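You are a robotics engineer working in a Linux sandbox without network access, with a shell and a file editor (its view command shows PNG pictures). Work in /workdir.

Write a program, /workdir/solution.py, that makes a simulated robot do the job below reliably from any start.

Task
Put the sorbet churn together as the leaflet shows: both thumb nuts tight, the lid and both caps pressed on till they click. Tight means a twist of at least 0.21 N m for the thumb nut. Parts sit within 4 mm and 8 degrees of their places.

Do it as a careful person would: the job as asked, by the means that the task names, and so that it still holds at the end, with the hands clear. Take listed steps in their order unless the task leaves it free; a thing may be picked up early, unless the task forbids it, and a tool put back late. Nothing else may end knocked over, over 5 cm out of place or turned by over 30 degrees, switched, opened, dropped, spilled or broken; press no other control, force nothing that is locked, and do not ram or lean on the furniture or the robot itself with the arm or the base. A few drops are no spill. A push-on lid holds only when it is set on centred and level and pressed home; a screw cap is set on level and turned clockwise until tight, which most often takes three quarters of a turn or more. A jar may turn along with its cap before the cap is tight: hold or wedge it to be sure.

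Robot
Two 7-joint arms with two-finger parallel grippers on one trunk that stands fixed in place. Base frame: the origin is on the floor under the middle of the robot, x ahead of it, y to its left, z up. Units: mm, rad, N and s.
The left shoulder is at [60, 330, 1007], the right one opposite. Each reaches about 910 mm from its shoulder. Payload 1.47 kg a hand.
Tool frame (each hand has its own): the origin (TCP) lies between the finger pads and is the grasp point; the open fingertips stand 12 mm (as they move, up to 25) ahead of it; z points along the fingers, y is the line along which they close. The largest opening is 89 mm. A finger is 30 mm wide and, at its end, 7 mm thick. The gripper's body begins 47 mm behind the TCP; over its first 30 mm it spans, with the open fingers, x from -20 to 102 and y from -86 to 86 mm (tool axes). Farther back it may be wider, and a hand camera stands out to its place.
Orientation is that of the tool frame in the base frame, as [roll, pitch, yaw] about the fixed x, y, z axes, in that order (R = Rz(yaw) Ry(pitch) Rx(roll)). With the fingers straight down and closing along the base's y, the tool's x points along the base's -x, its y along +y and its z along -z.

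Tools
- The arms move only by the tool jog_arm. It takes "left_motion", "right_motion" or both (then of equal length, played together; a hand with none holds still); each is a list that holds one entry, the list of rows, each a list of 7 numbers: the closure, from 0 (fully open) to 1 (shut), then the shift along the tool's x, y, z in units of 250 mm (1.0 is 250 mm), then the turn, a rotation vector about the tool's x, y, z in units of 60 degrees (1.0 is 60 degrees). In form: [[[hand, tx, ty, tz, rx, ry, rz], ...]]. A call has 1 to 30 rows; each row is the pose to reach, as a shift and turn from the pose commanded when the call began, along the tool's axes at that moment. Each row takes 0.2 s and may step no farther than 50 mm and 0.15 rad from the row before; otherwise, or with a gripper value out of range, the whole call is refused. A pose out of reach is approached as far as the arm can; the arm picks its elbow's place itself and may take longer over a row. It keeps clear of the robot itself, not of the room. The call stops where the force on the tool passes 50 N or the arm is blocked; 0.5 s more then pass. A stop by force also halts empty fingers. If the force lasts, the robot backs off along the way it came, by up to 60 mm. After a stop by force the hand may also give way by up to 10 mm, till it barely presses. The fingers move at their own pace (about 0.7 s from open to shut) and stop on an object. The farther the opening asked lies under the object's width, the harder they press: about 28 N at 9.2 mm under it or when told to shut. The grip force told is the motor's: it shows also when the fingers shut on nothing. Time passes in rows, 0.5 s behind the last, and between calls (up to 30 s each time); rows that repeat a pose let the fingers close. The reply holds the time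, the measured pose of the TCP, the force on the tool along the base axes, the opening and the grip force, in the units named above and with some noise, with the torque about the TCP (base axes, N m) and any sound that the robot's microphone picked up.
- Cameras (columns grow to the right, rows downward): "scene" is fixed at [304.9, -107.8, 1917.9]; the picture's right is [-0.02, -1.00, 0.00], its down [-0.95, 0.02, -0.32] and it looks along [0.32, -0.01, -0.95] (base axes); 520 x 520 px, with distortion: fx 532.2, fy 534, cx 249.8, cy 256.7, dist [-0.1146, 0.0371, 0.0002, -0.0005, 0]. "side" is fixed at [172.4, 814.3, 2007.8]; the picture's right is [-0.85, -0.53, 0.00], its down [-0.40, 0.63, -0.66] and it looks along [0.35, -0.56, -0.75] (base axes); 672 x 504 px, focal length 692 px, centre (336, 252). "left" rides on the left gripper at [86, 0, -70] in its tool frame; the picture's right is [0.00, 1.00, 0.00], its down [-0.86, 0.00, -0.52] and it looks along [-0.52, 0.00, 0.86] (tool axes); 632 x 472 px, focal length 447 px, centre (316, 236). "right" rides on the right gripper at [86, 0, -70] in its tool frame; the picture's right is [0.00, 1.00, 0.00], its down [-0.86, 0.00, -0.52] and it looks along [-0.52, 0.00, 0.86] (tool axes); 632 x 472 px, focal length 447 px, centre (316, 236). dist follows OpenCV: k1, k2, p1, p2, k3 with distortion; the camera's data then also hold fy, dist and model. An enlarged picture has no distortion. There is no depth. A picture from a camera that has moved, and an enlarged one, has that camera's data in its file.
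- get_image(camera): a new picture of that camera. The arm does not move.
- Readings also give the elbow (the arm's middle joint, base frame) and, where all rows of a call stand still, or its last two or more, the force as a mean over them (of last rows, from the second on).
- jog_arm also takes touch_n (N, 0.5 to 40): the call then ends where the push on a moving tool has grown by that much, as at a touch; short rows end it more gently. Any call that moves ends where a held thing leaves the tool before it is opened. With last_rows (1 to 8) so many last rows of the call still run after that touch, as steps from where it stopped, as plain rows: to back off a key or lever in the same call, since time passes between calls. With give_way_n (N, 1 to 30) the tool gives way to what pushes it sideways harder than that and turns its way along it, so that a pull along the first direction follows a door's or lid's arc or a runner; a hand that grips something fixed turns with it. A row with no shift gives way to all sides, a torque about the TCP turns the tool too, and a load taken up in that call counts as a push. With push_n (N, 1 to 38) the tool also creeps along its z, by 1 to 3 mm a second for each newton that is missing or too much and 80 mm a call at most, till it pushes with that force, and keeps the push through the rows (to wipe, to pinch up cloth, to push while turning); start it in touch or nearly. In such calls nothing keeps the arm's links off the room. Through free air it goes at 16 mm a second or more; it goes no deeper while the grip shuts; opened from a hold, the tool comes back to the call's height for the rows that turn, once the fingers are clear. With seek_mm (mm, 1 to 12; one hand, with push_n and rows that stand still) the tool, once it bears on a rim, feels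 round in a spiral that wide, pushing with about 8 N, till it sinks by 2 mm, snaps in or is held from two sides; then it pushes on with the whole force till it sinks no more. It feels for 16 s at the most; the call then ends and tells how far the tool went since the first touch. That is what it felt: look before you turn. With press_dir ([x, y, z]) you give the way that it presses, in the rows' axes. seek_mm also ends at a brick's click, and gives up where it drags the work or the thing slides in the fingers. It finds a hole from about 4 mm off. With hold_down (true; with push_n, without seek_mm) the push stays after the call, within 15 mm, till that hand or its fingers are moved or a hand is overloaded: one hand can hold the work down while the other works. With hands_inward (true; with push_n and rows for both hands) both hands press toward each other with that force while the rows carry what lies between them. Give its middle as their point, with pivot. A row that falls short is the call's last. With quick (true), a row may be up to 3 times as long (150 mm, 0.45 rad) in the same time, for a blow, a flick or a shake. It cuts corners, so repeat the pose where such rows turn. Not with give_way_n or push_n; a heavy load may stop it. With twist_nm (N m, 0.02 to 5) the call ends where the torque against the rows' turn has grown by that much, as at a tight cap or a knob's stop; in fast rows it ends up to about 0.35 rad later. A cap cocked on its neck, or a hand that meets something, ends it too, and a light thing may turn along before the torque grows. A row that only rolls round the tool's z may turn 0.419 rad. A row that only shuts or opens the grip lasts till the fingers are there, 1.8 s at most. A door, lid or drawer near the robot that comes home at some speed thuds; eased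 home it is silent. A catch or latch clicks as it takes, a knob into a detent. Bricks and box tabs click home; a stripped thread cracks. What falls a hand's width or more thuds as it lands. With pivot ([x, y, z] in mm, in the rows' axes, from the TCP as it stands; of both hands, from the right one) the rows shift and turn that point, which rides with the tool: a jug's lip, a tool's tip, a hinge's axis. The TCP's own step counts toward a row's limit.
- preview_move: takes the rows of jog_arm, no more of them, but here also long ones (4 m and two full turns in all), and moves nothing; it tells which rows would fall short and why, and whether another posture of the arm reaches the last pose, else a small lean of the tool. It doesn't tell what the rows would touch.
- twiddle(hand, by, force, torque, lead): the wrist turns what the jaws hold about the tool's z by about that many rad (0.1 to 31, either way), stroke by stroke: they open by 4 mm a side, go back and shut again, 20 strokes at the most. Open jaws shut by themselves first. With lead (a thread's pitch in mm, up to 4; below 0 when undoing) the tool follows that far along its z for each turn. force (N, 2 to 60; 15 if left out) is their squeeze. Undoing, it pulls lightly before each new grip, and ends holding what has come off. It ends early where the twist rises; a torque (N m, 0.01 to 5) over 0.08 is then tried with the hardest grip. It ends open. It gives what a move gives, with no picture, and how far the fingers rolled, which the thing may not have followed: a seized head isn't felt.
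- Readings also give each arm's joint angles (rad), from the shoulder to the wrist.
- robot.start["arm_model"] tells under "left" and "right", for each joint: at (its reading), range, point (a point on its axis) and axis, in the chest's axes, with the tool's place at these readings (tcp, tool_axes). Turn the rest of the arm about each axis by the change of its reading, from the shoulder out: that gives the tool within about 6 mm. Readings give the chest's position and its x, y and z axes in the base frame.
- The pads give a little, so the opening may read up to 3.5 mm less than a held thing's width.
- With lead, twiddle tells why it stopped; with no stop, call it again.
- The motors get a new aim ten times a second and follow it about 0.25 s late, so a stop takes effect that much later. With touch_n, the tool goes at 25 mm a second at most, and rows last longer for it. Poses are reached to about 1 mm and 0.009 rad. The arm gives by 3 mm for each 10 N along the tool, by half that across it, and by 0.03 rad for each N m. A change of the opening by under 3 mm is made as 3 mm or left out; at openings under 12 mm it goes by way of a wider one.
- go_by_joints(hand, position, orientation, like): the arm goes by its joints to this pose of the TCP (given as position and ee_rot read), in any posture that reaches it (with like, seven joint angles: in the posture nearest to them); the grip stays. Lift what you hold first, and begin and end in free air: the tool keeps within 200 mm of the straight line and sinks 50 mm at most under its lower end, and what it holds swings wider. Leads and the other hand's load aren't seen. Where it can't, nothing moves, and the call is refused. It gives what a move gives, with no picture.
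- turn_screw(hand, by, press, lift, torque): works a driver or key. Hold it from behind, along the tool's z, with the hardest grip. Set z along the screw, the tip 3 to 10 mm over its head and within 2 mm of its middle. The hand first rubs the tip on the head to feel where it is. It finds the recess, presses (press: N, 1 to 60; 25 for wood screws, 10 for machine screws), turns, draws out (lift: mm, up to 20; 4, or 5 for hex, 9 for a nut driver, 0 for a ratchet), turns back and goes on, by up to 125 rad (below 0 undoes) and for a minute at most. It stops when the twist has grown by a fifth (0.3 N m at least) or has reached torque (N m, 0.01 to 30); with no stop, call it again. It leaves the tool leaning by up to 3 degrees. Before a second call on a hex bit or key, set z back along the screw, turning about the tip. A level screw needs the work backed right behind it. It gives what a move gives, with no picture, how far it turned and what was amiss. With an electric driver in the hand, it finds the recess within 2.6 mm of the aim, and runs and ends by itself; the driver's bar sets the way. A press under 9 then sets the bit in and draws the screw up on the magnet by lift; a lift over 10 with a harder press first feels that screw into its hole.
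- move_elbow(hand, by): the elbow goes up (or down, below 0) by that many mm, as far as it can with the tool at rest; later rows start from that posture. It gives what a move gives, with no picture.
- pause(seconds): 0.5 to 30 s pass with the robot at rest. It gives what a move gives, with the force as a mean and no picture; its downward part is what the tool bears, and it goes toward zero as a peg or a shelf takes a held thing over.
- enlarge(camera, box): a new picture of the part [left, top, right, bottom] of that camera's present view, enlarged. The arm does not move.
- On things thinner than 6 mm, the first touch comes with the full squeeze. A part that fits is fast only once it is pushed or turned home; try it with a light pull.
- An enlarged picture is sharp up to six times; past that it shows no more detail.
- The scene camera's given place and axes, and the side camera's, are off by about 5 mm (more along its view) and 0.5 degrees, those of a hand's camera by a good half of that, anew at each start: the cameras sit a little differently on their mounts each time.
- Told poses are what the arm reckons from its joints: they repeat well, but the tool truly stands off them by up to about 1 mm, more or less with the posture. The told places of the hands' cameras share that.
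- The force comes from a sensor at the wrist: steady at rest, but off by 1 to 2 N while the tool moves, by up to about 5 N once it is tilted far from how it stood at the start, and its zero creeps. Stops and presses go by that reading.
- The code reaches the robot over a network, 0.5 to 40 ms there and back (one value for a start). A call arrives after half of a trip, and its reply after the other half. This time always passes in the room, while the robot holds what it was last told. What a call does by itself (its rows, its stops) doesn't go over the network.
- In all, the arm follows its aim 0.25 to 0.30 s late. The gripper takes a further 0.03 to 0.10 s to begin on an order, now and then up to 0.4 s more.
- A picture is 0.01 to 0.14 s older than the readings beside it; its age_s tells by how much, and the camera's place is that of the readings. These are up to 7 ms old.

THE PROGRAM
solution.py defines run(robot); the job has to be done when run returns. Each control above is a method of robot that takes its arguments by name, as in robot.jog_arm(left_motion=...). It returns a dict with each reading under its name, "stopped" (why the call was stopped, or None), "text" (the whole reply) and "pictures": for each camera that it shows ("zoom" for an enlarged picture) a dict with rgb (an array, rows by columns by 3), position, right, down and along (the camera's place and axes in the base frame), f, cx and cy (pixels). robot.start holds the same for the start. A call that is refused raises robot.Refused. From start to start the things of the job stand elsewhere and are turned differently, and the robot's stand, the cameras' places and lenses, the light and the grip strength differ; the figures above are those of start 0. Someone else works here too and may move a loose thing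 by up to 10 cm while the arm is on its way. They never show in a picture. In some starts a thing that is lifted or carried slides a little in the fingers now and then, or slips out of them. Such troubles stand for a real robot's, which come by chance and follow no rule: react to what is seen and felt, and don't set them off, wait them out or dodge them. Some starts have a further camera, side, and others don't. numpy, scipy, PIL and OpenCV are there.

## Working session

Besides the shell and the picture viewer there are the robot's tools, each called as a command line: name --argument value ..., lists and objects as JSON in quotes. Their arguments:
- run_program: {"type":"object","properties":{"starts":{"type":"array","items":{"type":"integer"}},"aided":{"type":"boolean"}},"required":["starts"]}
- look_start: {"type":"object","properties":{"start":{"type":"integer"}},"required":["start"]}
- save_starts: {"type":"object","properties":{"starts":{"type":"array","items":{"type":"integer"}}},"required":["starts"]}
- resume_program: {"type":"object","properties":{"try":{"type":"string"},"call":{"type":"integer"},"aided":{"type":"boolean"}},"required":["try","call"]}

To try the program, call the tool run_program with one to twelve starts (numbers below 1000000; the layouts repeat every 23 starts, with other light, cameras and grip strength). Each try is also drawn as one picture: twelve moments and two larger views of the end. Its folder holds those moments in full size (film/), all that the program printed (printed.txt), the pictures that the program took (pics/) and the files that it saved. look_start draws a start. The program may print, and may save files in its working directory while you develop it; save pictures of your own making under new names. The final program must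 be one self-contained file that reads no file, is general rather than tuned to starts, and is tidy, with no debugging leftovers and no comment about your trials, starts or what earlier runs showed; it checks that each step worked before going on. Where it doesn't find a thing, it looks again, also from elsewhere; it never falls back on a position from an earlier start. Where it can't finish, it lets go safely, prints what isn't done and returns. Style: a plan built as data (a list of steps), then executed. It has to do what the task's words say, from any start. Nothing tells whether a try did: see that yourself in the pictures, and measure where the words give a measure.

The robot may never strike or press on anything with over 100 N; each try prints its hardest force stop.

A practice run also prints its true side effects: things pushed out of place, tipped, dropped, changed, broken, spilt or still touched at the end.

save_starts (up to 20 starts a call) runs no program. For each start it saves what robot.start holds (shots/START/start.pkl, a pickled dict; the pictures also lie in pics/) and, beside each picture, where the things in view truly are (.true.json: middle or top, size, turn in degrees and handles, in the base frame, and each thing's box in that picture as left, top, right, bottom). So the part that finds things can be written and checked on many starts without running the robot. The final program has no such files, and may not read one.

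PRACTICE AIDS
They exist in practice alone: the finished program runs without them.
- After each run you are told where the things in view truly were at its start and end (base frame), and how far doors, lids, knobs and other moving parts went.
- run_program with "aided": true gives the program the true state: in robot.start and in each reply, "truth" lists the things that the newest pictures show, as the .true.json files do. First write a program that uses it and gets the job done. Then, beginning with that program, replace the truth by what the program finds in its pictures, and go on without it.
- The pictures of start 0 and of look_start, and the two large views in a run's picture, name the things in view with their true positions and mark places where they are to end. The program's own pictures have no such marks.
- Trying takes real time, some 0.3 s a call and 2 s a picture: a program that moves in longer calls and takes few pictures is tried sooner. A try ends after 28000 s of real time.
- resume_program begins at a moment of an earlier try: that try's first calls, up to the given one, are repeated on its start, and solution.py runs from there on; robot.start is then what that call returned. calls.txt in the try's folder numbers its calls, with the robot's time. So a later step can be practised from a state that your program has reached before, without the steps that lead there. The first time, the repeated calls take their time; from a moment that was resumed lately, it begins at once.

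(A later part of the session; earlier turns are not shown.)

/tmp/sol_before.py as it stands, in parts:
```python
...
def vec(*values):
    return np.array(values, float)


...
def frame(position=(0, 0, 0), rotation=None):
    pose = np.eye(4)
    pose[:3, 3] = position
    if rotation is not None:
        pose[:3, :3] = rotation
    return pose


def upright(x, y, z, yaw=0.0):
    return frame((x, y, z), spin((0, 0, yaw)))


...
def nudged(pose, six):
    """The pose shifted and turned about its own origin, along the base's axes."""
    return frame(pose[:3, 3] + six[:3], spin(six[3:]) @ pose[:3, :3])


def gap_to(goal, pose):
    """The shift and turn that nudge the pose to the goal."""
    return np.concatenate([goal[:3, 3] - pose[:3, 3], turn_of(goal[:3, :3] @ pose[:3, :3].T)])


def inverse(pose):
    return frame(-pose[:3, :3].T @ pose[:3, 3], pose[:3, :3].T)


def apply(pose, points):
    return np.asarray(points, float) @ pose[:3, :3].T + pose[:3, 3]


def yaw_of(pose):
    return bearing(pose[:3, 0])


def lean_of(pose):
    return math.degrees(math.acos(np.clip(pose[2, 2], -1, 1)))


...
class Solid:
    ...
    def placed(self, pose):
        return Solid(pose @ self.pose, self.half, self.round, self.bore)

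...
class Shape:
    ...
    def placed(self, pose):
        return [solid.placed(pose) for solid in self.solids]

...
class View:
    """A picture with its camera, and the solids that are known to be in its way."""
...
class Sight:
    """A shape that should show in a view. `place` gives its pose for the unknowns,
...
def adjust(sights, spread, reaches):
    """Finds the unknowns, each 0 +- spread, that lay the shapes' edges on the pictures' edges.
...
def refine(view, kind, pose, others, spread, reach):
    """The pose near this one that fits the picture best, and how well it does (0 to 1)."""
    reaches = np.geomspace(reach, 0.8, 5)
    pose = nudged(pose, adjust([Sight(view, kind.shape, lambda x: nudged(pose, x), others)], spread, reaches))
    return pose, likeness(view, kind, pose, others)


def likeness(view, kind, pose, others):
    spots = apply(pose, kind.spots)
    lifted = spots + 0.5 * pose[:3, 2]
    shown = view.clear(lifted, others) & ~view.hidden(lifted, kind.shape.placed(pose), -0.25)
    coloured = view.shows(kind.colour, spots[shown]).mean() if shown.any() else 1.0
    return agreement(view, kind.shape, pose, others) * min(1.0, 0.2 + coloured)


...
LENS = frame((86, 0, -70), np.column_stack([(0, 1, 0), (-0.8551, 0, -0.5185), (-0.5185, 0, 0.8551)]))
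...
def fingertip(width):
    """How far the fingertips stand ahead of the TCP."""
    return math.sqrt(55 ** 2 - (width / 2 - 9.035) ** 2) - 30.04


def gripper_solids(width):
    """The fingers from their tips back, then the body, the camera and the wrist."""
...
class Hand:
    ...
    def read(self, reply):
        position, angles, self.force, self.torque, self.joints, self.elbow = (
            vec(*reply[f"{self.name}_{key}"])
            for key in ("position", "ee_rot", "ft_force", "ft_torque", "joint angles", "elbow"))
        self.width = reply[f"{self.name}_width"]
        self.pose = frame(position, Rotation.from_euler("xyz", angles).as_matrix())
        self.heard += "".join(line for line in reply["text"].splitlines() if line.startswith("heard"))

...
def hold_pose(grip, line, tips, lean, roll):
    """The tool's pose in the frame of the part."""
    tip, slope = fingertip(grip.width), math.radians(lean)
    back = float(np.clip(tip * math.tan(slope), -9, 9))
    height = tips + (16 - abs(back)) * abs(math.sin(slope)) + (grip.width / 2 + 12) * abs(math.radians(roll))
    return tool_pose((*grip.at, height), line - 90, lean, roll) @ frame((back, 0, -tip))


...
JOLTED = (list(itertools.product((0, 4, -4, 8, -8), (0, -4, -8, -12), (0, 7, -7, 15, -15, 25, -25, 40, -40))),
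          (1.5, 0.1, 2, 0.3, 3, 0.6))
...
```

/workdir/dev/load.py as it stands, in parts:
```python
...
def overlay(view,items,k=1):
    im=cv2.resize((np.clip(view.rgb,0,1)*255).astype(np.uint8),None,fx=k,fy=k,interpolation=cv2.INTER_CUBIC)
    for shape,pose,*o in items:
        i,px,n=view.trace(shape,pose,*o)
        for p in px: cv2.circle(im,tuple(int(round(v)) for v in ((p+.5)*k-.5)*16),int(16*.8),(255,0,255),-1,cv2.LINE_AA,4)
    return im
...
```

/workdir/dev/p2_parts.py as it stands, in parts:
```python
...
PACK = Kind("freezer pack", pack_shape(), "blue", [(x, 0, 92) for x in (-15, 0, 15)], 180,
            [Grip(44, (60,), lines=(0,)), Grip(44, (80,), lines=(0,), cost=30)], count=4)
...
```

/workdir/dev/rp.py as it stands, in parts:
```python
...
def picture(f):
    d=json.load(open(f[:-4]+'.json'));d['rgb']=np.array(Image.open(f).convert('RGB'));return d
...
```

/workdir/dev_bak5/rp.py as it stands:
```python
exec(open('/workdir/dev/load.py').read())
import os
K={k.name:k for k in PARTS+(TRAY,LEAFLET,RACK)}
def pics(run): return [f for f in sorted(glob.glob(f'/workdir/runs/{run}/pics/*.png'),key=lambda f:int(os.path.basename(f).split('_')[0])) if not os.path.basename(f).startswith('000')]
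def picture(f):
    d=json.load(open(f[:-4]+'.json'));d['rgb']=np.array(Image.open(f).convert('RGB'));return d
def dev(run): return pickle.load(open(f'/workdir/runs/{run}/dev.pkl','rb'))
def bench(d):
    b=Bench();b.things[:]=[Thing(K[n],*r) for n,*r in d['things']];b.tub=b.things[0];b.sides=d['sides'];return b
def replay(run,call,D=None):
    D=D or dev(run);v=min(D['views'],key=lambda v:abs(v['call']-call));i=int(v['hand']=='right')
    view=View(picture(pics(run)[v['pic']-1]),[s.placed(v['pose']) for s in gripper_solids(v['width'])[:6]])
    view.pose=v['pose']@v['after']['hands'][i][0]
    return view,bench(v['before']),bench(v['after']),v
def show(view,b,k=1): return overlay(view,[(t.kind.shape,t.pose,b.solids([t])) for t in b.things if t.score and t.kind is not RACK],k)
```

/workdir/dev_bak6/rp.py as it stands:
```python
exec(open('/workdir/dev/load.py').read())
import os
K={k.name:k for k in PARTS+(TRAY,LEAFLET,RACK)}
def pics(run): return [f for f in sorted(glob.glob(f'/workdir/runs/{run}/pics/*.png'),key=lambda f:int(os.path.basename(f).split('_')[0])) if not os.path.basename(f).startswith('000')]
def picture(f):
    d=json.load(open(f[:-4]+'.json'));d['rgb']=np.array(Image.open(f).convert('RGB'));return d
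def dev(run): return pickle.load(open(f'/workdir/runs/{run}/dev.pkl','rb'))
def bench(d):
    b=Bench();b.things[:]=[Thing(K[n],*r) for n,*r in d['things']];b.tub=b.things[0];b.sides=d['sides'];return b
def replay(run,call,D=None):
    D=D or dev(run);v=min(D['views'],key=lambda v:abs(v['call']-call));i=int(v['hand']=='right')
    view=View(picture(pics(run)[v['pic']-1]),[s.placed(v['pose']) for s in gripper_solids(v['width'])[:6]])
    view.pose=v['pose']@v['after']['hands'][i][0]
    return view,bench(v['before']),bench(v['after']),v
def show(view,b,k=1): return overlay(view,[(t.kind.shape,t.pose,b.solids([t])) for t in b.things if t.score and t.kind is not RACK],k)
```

View /tmp/m213.png

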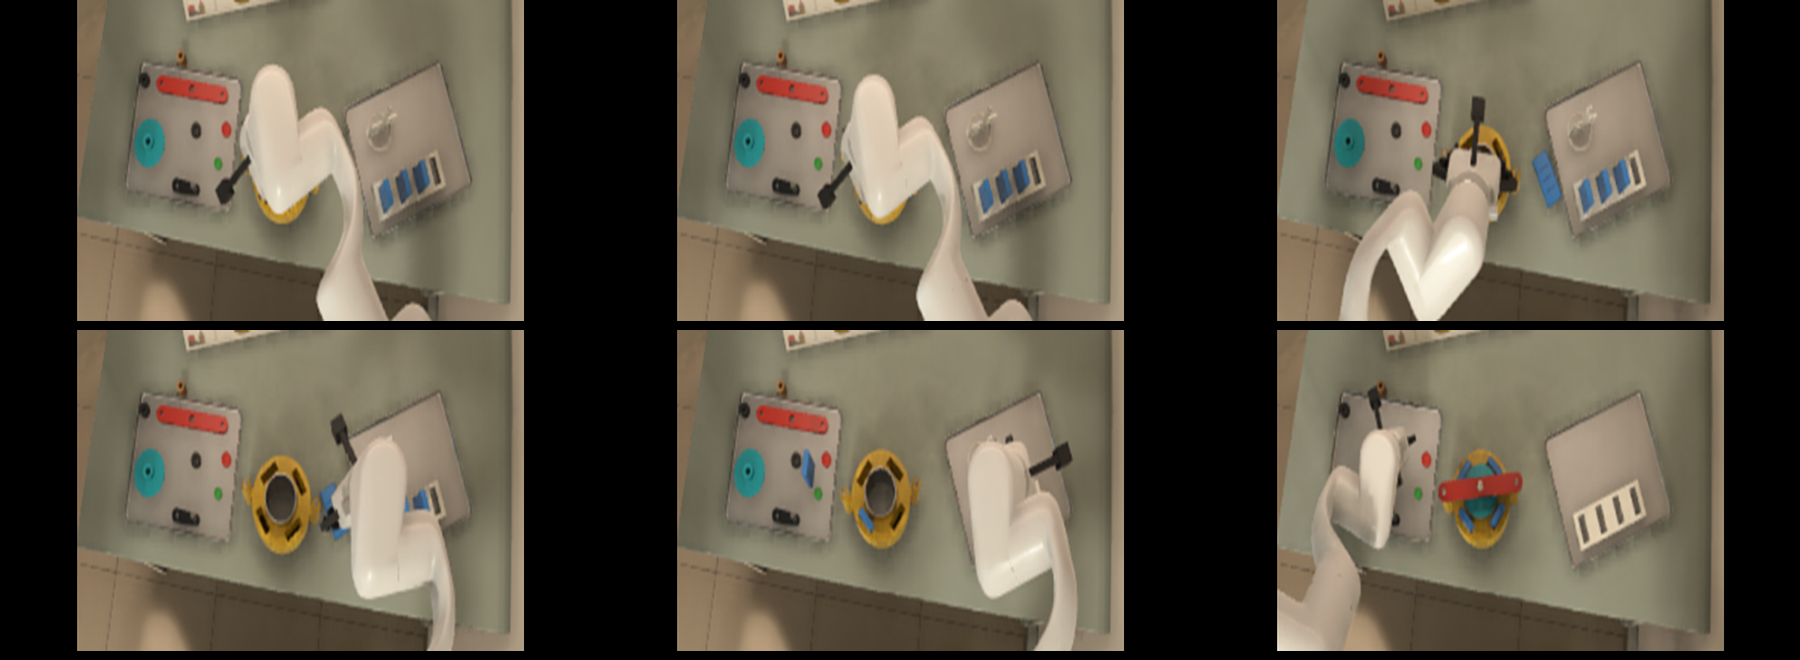

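```bash
cd /workdir/runs/031_start213; python3 - <<'E'
from PIL import Image, ImageDraw
import glob,os
names=[n for n in sorted(glob.glob("pics/*.png"), key=lambda s:int(os.path.basename(s).split("_")[0])) if 180<=int(os.path.basename(n).split("_")[0])<=675]
print(len(names))
w,h=316,236
cols=6
for k in range(0,len(names),30):
    part=names[k:k+30]
    out=Image.new("RGB",(cols*w,((len(part)+cols-1)//cols)*h))
    for i,n in enumerate(part):
        im=Image.open(n).convert("RGB").resize((w,h))
        ImageDraw.Draw(im).text((3,3),os.path.basename(n),fill=(255,255,0))
        out.paste(im,((i%cols)*w,(i//cols)*h))
    out.save(f"/tmp/p213_{k//30}.png")
E
```

```text
61
```

View /tmp/p213_0.png

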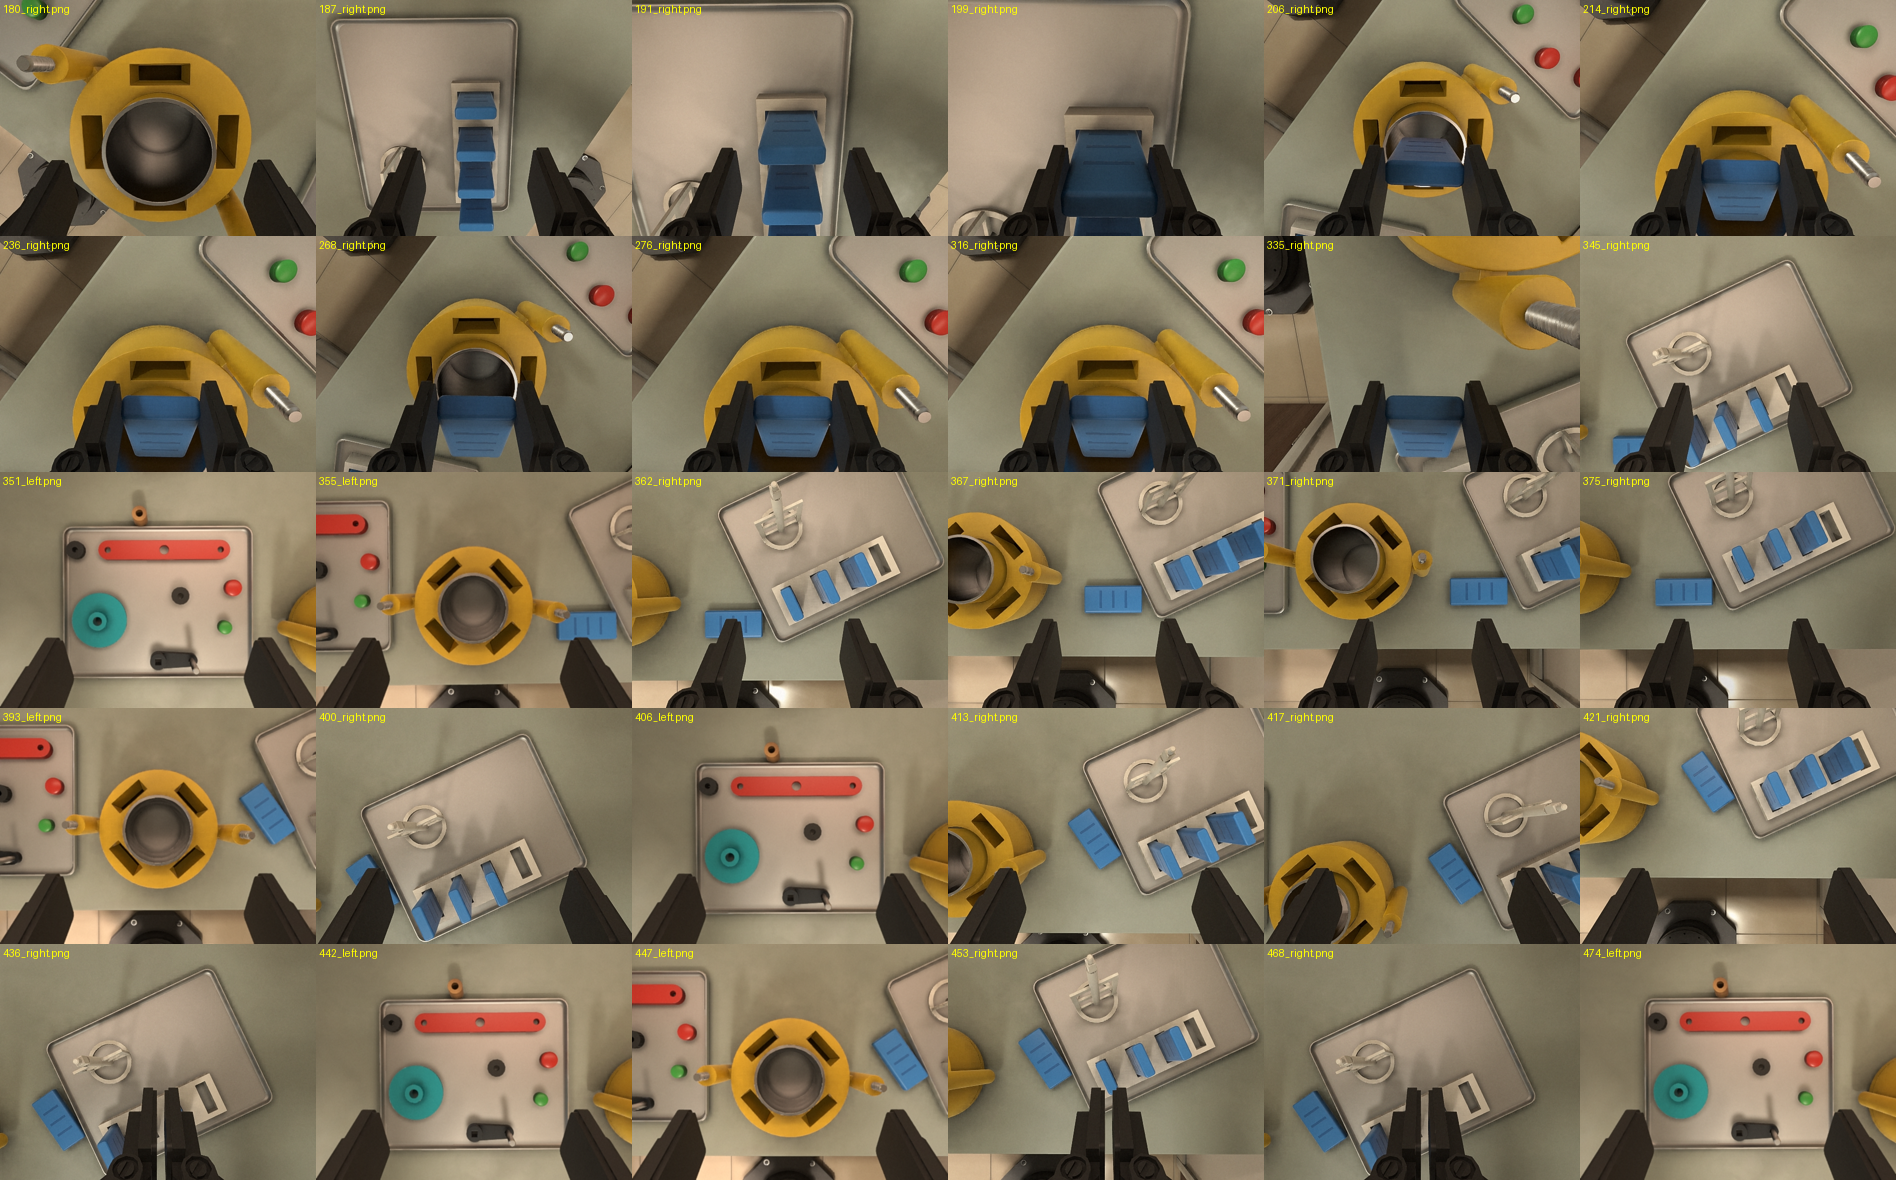

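```bash
cd /workdir/runs/031_start213; awk '{printf "%s:%s:%s ", $1,$2,substr($4,1,3)}' calls.txt | tr ' ' '\n' | sed -n 165,350p | tr '\n' ' '; cd ..; for s in 212 214 215 216 217 218 219 220 221 222 223; do echo; echo $s; cat 031_start$s/printed.txt; done
```

```text
165:356.6:jog 166:358.6:jog 167:360.4:jog 168:361.4:pau 169:361.4:get 170:362.9:jog 171:365.0:jog 172:371.6:jog 173:374.2:jog 174:376.6:jog 175:377.6:pau 176:377.7:get 177:391.2:jog 178:393.4:jog 179:394.6:jog 180:395.8:jog 181:398.6:jog 182:399.6:pau 183:399.6:get 184:413.1:jog 185:413.9:jog 186:414.7:jog 187:415.5:jog 188:416.3:jog 189:417.7:jog 190:418.9:jog 191:420.6:jog 192:421.8:jog 193:423.4:jog 194:424.6:jog 195:426.0:jog 196:427.2:jog 197:429.0:jog 198:430.2:jog 199:431.9:jog 200:433.1:jog 201:434.8:jog 202:435.9:pau 203:435.9:get 204:448.8:jog 205:449.6:jog 206:450.4:jog 207:451.2:jog 208:452.4:jog 209:453.9:jog 210:455.1:jog 211:456.6:jog 212:457.8:jog 213:459.3:jog 214:460.5:jog 215:462.0:jog 216:463.2:jog 217:464.8:jog 218:466.0:jog 219:467.6:jog 220:468.8:jog 221:470.6:jog 222:471.8:jog 223:473.5:jog 224:474.7:jog 225:476.5:jog 226:477.7:jog 227:479.4:jog 228:482.2:jog 229:483.8:jog 230:484.7:jog 231:487.7:jog 232:488.8:pau 233:488.8:get 234:502.9:jog 235:505.1:jog 236:506.1:jog 237:507.1:jog 238:510.0:jog 239:511.0:pau 240:511.0:get 241:523.3:jog 242:524.1:jog 243:524.9:jog 244:525.7:jog 245:526.5:jog 246:527.6:jog 247:529.5:jog 248:530.7:jog 249:532.3:jog 250:533.5:jog 251:535.1:jog 252:536.3:jog 253:538.0:jog 254:539.2:jog 255:541.0:jog 256:541.8:jog 257:542.6:jog 258:543.8:jog 259:545.5:jog 260:546.7:jog 261:548.2:jog 262:549.5:jog 263:551.0:jog 264:552.2:jog 265:553.6:jog 266:554.8:jog 267:556.4:jog 268:557.2:jog 269:558.4:jog 270:560.0:jog 271:561.2:jog 272:563.1:jog 273:564.3:jog 274:565.8:jog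 275:567.0:jog 276:568.7:jog 277:569.8:pau 278:569.8:get 279:581.8:jog 280:582.6:jog 281:583.4:jog 282:584.2:jog 283:585.0:jog 284:585.8:jog 285:587.0:jog 286:588.9:jog 287:590.1:jog 288:591.8:jog 289:594.6:jog 290:596.6:pau 291:598.6:pau 292:601.9:jog 293:604.3:jog 294:611.6:jog 295:612.6:pau 296:612.6:get 297:630.1:jog 298:631.1:jog 299:632.7:jog 300:634.1:jog 301:636.2:go_ 302:639.3:jog 303:640.5:jog 304:641.5:pau 305:641.5:get 306:644.9:jog 307:646.7:go_ 308:650.2:jog 309:652.4:jog 310:653.5:pau 311:653.5:get 312:659.3:jog 313:660.1:jog 314:661.1:pau 315:661.1:get 316:664.4:jog 317:666.4:go_ 318:668.9:jog 319:670.1:jog 320:671.1:pau 321:671.1:get 322:702.5:jog 323:703.4:jog 324:704.4:pau 325:704.4:get 326:712.9:jog 327:713.7:jog 328:714.7:pau 329:714.7:get 330:717.2:jog 331:718.2:jog 332:719.2:pau 333:719.2:get 334:751.6:jog 335:752.8:jog 336:754.0:jog 337:761.2:jog 338:763.7:jog 339:768.5:jog 340:771.3:jog 341:772.7:jog 342:774.8:pau 343:776.8:pau 344:777.6:jog 345:778.6:jog 346:780.7:go_ 347:784.2:jog 348:785.5:jog 349:786.5:pau 350:786.6:get 
212
The churn is put together.

214
draw the tub within reach: the fingers met something beside the tub
The churn is put together.

215
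The churn is put together.

216
The churn is put together.

217
The churn is put together.

218
The churn is put together.

219
The churn is put together.

220
The churn is put together.

221
The churn is put together.

222
The churn is put together.

223
The churn is put together.
```

```bash
cd /workdir/runs; for s in 212 213 214 215 216 217 218 219 220 221 222 223; do echo -n "$s "; stat -c '%y' 031_start$s/solution.py 031_start$s/pics/000_scene.png 031_start$s/film.png | cut -c12-19 | tr '\n' ' '; echo; done; nproc; cat 031_start213/pics/206_right.json; cd ../dev; cat rp.py | head -60; cat t3.py | head -50
```

```text
212 05:53:36 00:00:00 00:00:00 
213 05:53:35 00:00:00 00:00:00 
214 05:53:58 00:00:00 00:00:00 
215 05:53:37 00:00:00 00:00:00 
216 05:53:14 00:00:00 00:00:00 
217 05:53:15 00:00:00 00:00:00 
218 05:53:57 00:00:00 00:00:00 
219 05:53:15 00:00:00 00:00:00 
220 05:53:36 00:00:00 00:00:00 
221 05:53:58 00:00:00 00:00:00 
222 05:53:57 00:00:00 00:00:00 
223 05:53:16 00:00:00 00:00:00 
2
{"position": [577.0, 60.1, 1043.8], "right": [0.751, 0.6603, 0.0078], "down": [0.6223, -0.7116, 0.326], "along": [0.2208, -0.2401, -0.9453], "f": 447.4, "cx": 316.0, "cy": 236.0, "age_s": 0.027}exec(open('/workdir/dev/load.py').read())
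import os
K={k.name+(str(FALLEN.index(k)) if k.standing else ''):k for k in PARTS+FALLEN+(TRAY,LEAFLET,RACK)}
def pics(run): return [f for f in sorted(glob.glob(f'/workdir/runs/{run}/pics/*.png'),key=lambda f:int(os.path.basename(f).split('_')[0])) if not os.path.basename(f).startswith('000')]
def picture(f):
    d=json.load(open(f[:-4]+'.json'));d['rgb']=np.array(Image.open(f).convert('RGB'));return d
def dev(run): return pickle.load(open(f'/workdir/runs/{run}/dev.pkl','rb'))
def bench(d):
    b=Bench();b.things[:]=[Thing(K[n],*r) for n,*r in d['things']];b.tub=b.things[0];b.sides=d['sides'];return b
def replay(run,call,D=None):
    D=D or dev(run);v=min(D['views'],key=lambda v:abs(v['call']-call));i=int(v['hand']=='right')
    view=View(picture(pics(run)[v['pic']-1]),[s.placed(v['pose']) for s in gripper_solids(v['width'])[:6]])
    view.pose=v['pose']@v['after']['hands'][i][0]
    return view,bench(v['before']),bench(v['after']),v
def show(view,b,k=1): return overlay(view,[(t.kind.shape,t.pose,b.solids([t])) for t in b.things if t.score and t.kind is not RACK],k)
hp=lambda p:f'{p[:3,3].round()} h{yaw_of(p):.0f} t{math.degrees(math.asin(p[2,0])):.0f}'
import glob,re,sys
for f in sorted(glob.glob('runs/03*_start*/log.txt')):
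    L=open(f).read().split('\n');step='';plan='';tg=0;n=0;ev=[]
    for l in L:
        m=re.match(r'\s*(\d+) #(\d+) (.*)',l)
        if not m: continue
        t=int(m[1]);r=m[3]
        if '(real' in r: step=r.split('(')[0][:16]
        if r.strip().startswith('plan') and 'None' not in r: plan=re.search(r't-?\d+ open',r)[0][:-5]
        if 'grabbed' in r: tg=t;n+=1;c=int(m[2]);w=r.split()[2]
        if 'left the tool' in r: ev.append(f"  OUT   {step:16} g{n} {plan} +{t-tg}s call+{int(m[2])-c} {re.search(r'row \d+',r)[0]}")
        m2=re.search(r'in grip (\S+) by \[(.*?)\]',r)
        if m2:
            v=[float(x) for x in m2[2].split()]
            if abs(v[2])>1.5 or abs(v[4])>6: ev.append(f"  slide {step:16} g{n} {plan} +{t-tg}s {m2[1]} {v[0],v[2],v[4]}")
    if ev and int(f[5:8])>=20:
        for e in ev: print(f[5:18].ljust(14),e)
```

```bash
cd /workdir/dev; grep -n "^PACK\b\|^PACK =" -A8 p2_parts.py; grep -n "^class Grip" -A16 p2_parts.py; grep -n "def hold_pose" -A14 p*.py; grep -n "^class View" -A40 p3_view.py; grep -n "^def likeness" -A32 p3_view.py; grep -n "def setting" -A32 p6_plan.py
```

```text
234:PACK = Kind("freezer pack", pack_shape(), "blue", [(x, 0, 92) for x in (-15, 0, 15)], 180,
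235-            [Grip(44, (60,), lines=(0,)), Grip(44, (80,), lines=(0,), cost=30)], count=4)
236-PADDLE = Kind("paddle", paddle_shape(), "pale", ring_of(32.3, 3) + [(0, 0, 153)], 180, [Grip(12.5, (106,))])
237-LID = Kind("lid", lid_shape(), "teal", ring_of(32, 9.5), 0, [Grip(28, (11,))], step=4.0)
238-BAR = Kind("cross bar", bar_shape(), "red", [(x, 0, 12) for x in (-70, -45, -20, 20, 45, 70)], 180,
239-           [Grip(30, (1.5,), (x, 0), (90,), (0, 3.5, -3.5, 7, -7), abs(x) / 6) for x in (0, 30, -30, 55, -55)])
240-NUT = Kind("thumb nut", nut_shape(), "black", ring_of(9.5, 15), 0, [Grip(27.5, (2.5, 5, 8.5))], count=2)
241-CRANK = Kind("crank", crank_shape(), "black", ring_of(9.5, 15) + [(x, 0, 9.5) for x in (22, 30, 38)], 360,
242-             [Grip(26, (1.5, 5, 8.5), lines=(90,)), Grip(75, (1.5,), (24.5, 0), (0,), cost=40),
162:class Grip:
163-    """Where the jaws take a part: round the upright line through `at`, closing along one
164-    of `lines` (yaws in the part; any if None), the fingertips at one of the heights `tips`."""
165-    width: float
166-    tips: tuple
167-    at: tuple = (0, 0)
168-    lines: tuple = None
169-    rolls: tuple = (0,)
170-    cost: float = 0.0
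171-    spare: float = 0.0       # more room that the jaws need on each side
172-
173-
174-@dataclass(eq=False)
175-class Kind:
176-    name: str
177-    shape: Shape
178-    colour: str          # a key of View.shows, to be seen at the spots
p6_plan.py:12:def hold_pose(grip, line, tips, lean, roll):
p6_plan.py-13-    """The tool's pose in the frame of the part."""
p6_plan.py-14-    tip, slope = fingertip(grip.width), math.radians(lean)
p6_plan.py-15-    back = float(np.clip(tip * math.tan(slope), -9, 9))
p6_plan.py-16-    height = tips + (16 - abs(back)) * abs(math.sin(slope)) + (grip.width / 2 + 12) * abs(math.radians(roll))
p6_plan.py-17-    return tool_pose((*grip.at, height), line - 90, lean, roll) @ frame((back, 0, -tip))
p6_plan.py-18-
p6_plan.py-19-
p6_plan.py-20-def crowding(berth):
p6_plan.py-21-    return math.inf if berth < 0.3 else max(0.0, 36 / berth - 3.6)
p6_plan.py-22-
p6_plan.py-23-
p6_plan.py-24-def bearable(cost):
p6_plan.py-25-    return cost if cost < AWKWARD else math.inf
p6_plan.py-26-
9:class View:
10-    """A picture with its camera, and the solids that are known to be in its way."""
11-
12-    def __init__(self, picture, blockers=()):
13-        axes = np.column_stack([picture["right"], picture["down"], picture["along"]])
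14-        self.pose = frame(picture["position"], Rotation.from_matrix(axes).as_matrix())
15-        self.focal = vec(picture["f"], picture.get("fy", picture["f"]))
16-        self.centre = vec(picture["cx"], picture["cy"]) - 0.5
17-        self.dist = picture.get("dist")
18-        self.blockers = list(blockers)
19-        self.rgb = cv2.GaussianBlur(np.asarray(picture["rgb"], np.float32) / 255, (0, 0), 0.8)
20-        self.size = vec(self.rgb.shape[1], self.rgb.shape[0])
21-        root = np.sqrt(self.rgb + 0.02)
22-        self.tones = np.dstack([root.mean(2), 1.1 * (root[..., 0] - root[..., 1]),
23-                                0.8 * (root[..., 2] - root[..., :2].mean(2))]) * 100
24-        grain = np.median(np.linalg.norm(self.tones[:, 2:] - self.tones[:, :-2], axis=2)) / 2
25-        self.faint = max(0.45, 1.6 * float(grain))
26-        self.maps = {}
27-
28-    @property
29-    def eye(self):
30-        return self.pose[:3, 3]
31-
32-    def project(self, points, pose=None):
33-        pose = self.pose if pose is None else pose
34-        local = (points - pose[:3, 3]) @ pose[:3, :3]
35-        flat = local[..., :2] / np.maximum(local[..., 2:], 1.0)
36-        if self.dist is not None:
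37-            k1, k2, p1, p2, k3 = self.dist
38-            x, y = flat[..., 0], flat[..., 1]
39-            r2 = np.minimum(x * x + y * y, 1.0)
40-            gain = 1 + r2 * (k1 + r2 * (k2 + r2 * k3))
41-            flat = np.stack([x * gain + 2 * p1 * x * y + p2 * (r2 + 2 * x * x),
42-                             y * gain + p1 * (r2 + 2 * y * y) + 2 * p2 * x * y], -1)
43-        return self.centre + self.focal * flat
44-
45-    def scale(self, point):
46-        """Pixels to the millimetre at that point."""
47-        return self.focal[0] / max((point - self.eye) @ self.pose[:3, 2], 1.0)
48-
49-    def inside(self, pixels, margin=2):
239:def likeness(view, kind, pose, others):
240-    spots = apply(pose, kind.spots)
241-    lifted = spots + 0.5 * pose[:3, 2]
242-    shown = view.clear(lifted, others) & ~view.hidden(lifted, kind.shape.placed(pose), -0.25)
243-    coloured = view.shows(kind.colour, spots[shown]).mean() if shown.any() else 1.0
244-    return agreement(view, kind.shape, pose, others) * min(1.0, 0.2 + coloured)
245-
246-
247-def find_peg(view, radius, top, others):
248-    """How far the end of an upright peg stands from the point `top`."""
249-    shape, finds = peg_shape(radius), []
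250-    for guess in grid((-2, 2), (-2, 2), 0, 1):
251-        sight = Sight(view, shape, lambda x, guess=guess: frame(top + guess + (*x, 0)), others)
252-        pose = sight.place(adjust([sight], (1, 1), (0.6, 0.5, 0.4)))
253-        off = pose[:3, 3] - top
254-        finds.append((agreement(view, shape, pose, others) - 0.03 * off @ off, off))
255-    score, off = max(finds, key=lambda find: find[0])
256-    return off * (score > 0.4)
257-
258-
259-def grid(x, y, z, step):
260-    xs, ys = np.meshgrid(np.arange(x[0], x[1] + 0.01, step), np.arange(y[0], y[1] + 0.01, step))
261-    return np.column_stack([xs.ravel(), ys.ravel(), np.full(xs.size, float(z))])
262-
263-
264-def all_turns(kind):
265-    if not kind.period:
266-        return [frame()]
267-    arm = np.linalg.norm(kind.shape.edges[:, :2], axis=1).mean()
268-    count = math.ceil(kind.period / min(math.degrees(1.4 * kind.step / arm), 20))
269-    return [upright(0, 0, 0, yaw) for yaw in np.arange(count) * kind.period / count if abs(wrap(yaw)) <= kind.facing]
57:    def setting(self, hand, thing, width, held, goals, lift):
58-        """The best of the goals for a part held like that, and its cost."""
59-        def strain(goal):
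60-            tool = goal @ inverse(held)
61-            return max(hand.strain(tool), hand.strain(shifted(tool, lift * UP)))
62-
63-        def room(goal):
64-            return crowding(self.berth(hand, goal @ inverse(held), width + 2 * RELEASE_GAP,
65-                                       [thing, *self.bench.riders(thing.kind)]))
66-
67-        return cheapest([(strain(goal), goal) for goal in goals], room)
68-
69-    def grasp(self, things, goals, lift, former=None):
70-        """The best way to take one of the things to one of the goals, or None."""
71-        kind, options, settings = things[0].kind, [], {}
72-        for number, (grip, line, tips, lean, roll) in enumerate(self.holds(kind)):
73-            hold = hold_pose(grip, line, tips, lean, roll)
74-            held = inverse(hold)
75-            plain = grip.cost + {**LEANS, **STEEP_LEANS}[lean] + 3 * abs(roll) + 2 * grip.tips.index(tips)
76-            rise = max(30.0, kind.top - tips + 15)
77-            for hand, thing in itertools.product(self.hands, things):
78-                for alike in kind.alike(thing.pose) if kind is not TUB else [thing.pose]:
79-                    pose = alike @ hold
80-                    if hand.margin(pose) > 0:
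81-                        cost = plain + bearable(max(hand.strain(pose), hand.strain(shifted(pose, rise * UP))))
82-                        for miss in thing.misses:
83-                            cost += 8 * (miss.tips == tips) + 8 * (abs(miss.pose[:3, 1] @ pose[:3, 1]) > 0.9)
84-                        if former is not None:
85-                            cost += 6 * (hand is not former.hand or np.abs(pose - former.pose)[:3, :3].max() > 0.08
86-                                         or thing is not former.thing)
87-                        options.append((cost, (number, Grasp(hand, thing, grip, tips, pose, held, rise))))
88-
89-        def further_cost(option):
```

```bash
cd /workdir/dev; cat load.py; grep -n "def pack_shape" -A8 p2_parts.py; cat > t4.py <<'E'
exec(open('/workdir/dev/rp.py').read())
import time
R='/workdir/runs/031_start213/pics/'
def vw(n,w=43):
    p=picture(R+f'{n}_right.png'); v=View(p); pose=v.pose@inverse(LENS)
    v.blockers=[s.placed(pose) for s in gripper_solids(w)[:6]]
    return v,pose
v,pose=vw(199)
print('lean',180-lean_of(pose),yaw_of(pose))
lean=round(180-lean_of(pose))
best=None
for sgn in (1,-1):
    held=inverse(hold_pose(PACK.grips[0],0,60,sgn*lean,0))
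    p,s=refine(v,PACK,pose@held,[],(2,2,1,0.5,0.5,1.5),3.0)
    print(sgn,s,gap_to(p,pose@held).round(1),lean_of(p))
    if best is None or s>best[0]: best=(s,inverse(pose)@p)
held=best[1]
ims=[overlay(v,[(PACK.shape,pose@held,[])],1)]
for n in (206,214,268,335):
    view,pose=vw(n); former=pose@held; kind=PACK;others=[]
    pinch = upright(*apply(pose, (0, 0, fingertip(43) - 6)), yaw_of(pose))
    print(n,'former',likeness(view,kind,former,others))
    res=[];t=time.time()
    for ahead,up,swing in itertools.product((0,6,-6),(0,-6,-12,-18,-24),range(-90,91,10)):
        start = nudged(frame(), vec(ahead, 0, up, 0, swing, 0)) @ inverse(pinch) @ former
        sight = Sight(view, kind.shape, lambda x, start=start: pinch @ nudged(frame(), x) @ start, others)
        p = sight.place(adjust([sight], JOLTED[1], np.geomspace(2.5, 0.5, 5)))
        res.append((likeness(view,kind,p,others),(ahead,up,swing),p))
    res.sort(key=lambda r:-r[0]);print(time.time()-t)
    for s,st,p in res[:6]: print('  ',round(s,2),st,'pinch in pack',apply(inverse(p),pinch[:3,3]).round(1),'tilt',round(lean_of(p),1))
    ims.append(overlay(view,[(PACK.shape,res[0][2],[])],1))
ims=[np.array(i) for i in ims]
Image.fromarray(np.vstack([np.hstack(ims[:3]),np.hstack(ims[3:]+[ims[0]*0])])).save('/tmp/t4.png')
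E
timeout 400 python3 t4.py
```

```text
import pickle,sys,json,time,glob
for f in sorted(glob.glob('/workdir/dev/p[0-9]_*.py')): exec(compile(open(f).read(),f,'exec'))
from PIL import Image
np.set_printoptions(precision=2,suppress=True,linewidth=170)
def overlay(view,items,k=1):
    im=cv2.resize((np.clip(view.rgb,0,1)*255).astype(np.uint8),None,fx=k,fy=k,interpolation=cv2.INTER_CUBIC)
    for shape,pose,*o in items:
        i,px,n=view.trace(shape,pose,*o)
        for p in px: cv2.circle(im,tuple(int(round(v)) for v in ((p+.5)*k-.5)*16),int(16*.8),(255,0,255),-1,cv2.LINE_AA,4)
    return im
def sheet(ims,out,cols=3,scale=1):
    h=max(i.shape[0] for i in ims);w=max(i.shape[1] for i in ims);rows=-(-len(ims)//cols)
    M=np.zeros((h*rows,w*cols,3),np.uint8)
    for k,i in enumerate(ims): M[k//cols*h:k//cols*h+i.shape[0],k%cols*w:k%cols*w+i.shape[1]]=i
    if scale!=1: M=cv2.resize(M,None,fx=scale,fy=scale,interpolation=cv2.INTER_AREA)
    Image.fromarray(M).save(out)
def start(s): return pickle.load(open(f'/workdir/shots/{s}/start.pkl','rb'))
def true(s,cam='scene'): return json.load(open(f'/workdir/shots/{s}/pics/000_{cam}.true.json'))['things']
35:def pack_shape():
36-    shape = Shape(2.5)
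37-    fillet = 3.6
38-    a, b, top = 22 - fillet, 7 - fillet, 92 - fillet
39-    shape.solids.append(block((-21, 21), (-6, 6), (1, 91)))
40-    for i in (1, -1):
41-        for z, up in ((top, 1), (fillet, -1)):
42-            shape.line((-a, i * b, z), (a, i * b, z), fillet, (0, i, up))
43-            shape.line((i * a, -b, z), (i * a, b, z), fillet, (i, 0, up), count=6)
lean 12.166427322778219 -64.10693685110807
1 0.7475155591964722 [-1.7 -0.1 -0.1 -0.1 -0.  -0.1] 0.0
-1 0.2599107027053833 [ 0.5  1.6  0.2 -0.1  0.  -0.4] 24.230864904499285
206 former 0.0296015202999115
11.50396728515625
   0.88 (-6, -24, 20) pinch in pack [ 1.4 -2.5 94.7] tilt 16.0
   0.5 (-6, -12, 40) pinch in pack [ 1.4 -2.3 82.7] tilt 39.5
   0.48 (6, -6, 20) pinch in pack [ 1.5  3.  72.2] tilt 20.9
   0.45 (-6, -24, 10) pinch in pack [ 1.4 -6.4 94.7] tilt 9.7
   0.45 (0, -18, 0) pinch in pack [ 1.4 -3.2 87.5] tilt 0.0
   0.45 (0, -24, 0) pinch in pack [ 1.4 -5.4 93.6] tilt 0.2
214 former 0.06139762798945109
11.198721408843994
   0.72 (-6, -18, 30) pinch in pack [ 1.6 -1.3 87.5] tilt 29.8
   0.67 (-6, -12, 30) pinch in pack [ 1.6 -1.3 83.2] tilt 29.8
   0.64 (0, -6, 30) pinch in pack [ 1.6 -1.3 74.2] tilt 29.8
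   0.52 (-6, 0, 60) pinch in pack [ 1.6 -9.  73.9] tilt 58.7
   0.49 (-6, -12, 40) pinch in pack [ 1.6 -2.3 81.9] tilt 39.2
   0.47 (0, -12, 30) pinch in pack [ 1.6  1.8 79.6] tilt 30.1
268 former 0.07487356662750244
11.584550380706787
   0.78 (-6, -18, 30) pinch in pack [ 1.6 -1.2 87.7] tilt 29.7
   0.72 (-6, -12, 30) pinch in pack [ 1.6 -1.2 83.2] tilt 29.7
   0.68 (0, -6, 30) pinch in pack [ 1.6 -1.2 74.4] tilt 29.7
   0.52 (-6, -12, 40) pinch in pack [ 1.6 -2.4 81.5] tilt 39.3
   0.52 (6, -18, 10) pinch in pack [ 1.6  4.7 84.9] tilt 7.5
   0.5 (-6, -18, -20) pinch in pack [  1.6 -16.3  83.3] tilt 21.0
335 former 0.02103655735651652
11.834216833114624
   0.73 (-6, -18, 30) pinch in pack [ 1.6 -1.4 87.8] tilt 29.6
   0.66 (-6, -12, 30) pinch in pack [ 1.6 -1.6 82.9] tilt 29.5
   0.62 (0, -6, 30) pinch in pack [ 1.6 -1.4 74.4] tilt 29.6
   0.49 (0, 0, 40) pinch in pack [ 1.6 -4.5 69.9] tilt 39.7
   0.44 (-6, -12, 40) pinch in pack [ 1.6 -2.2 82.6] tilt 38.7
   0.42 (-6, -6, 50) pinch in pack [ 1.6 -4.9 78. ] tilt 49.1
```

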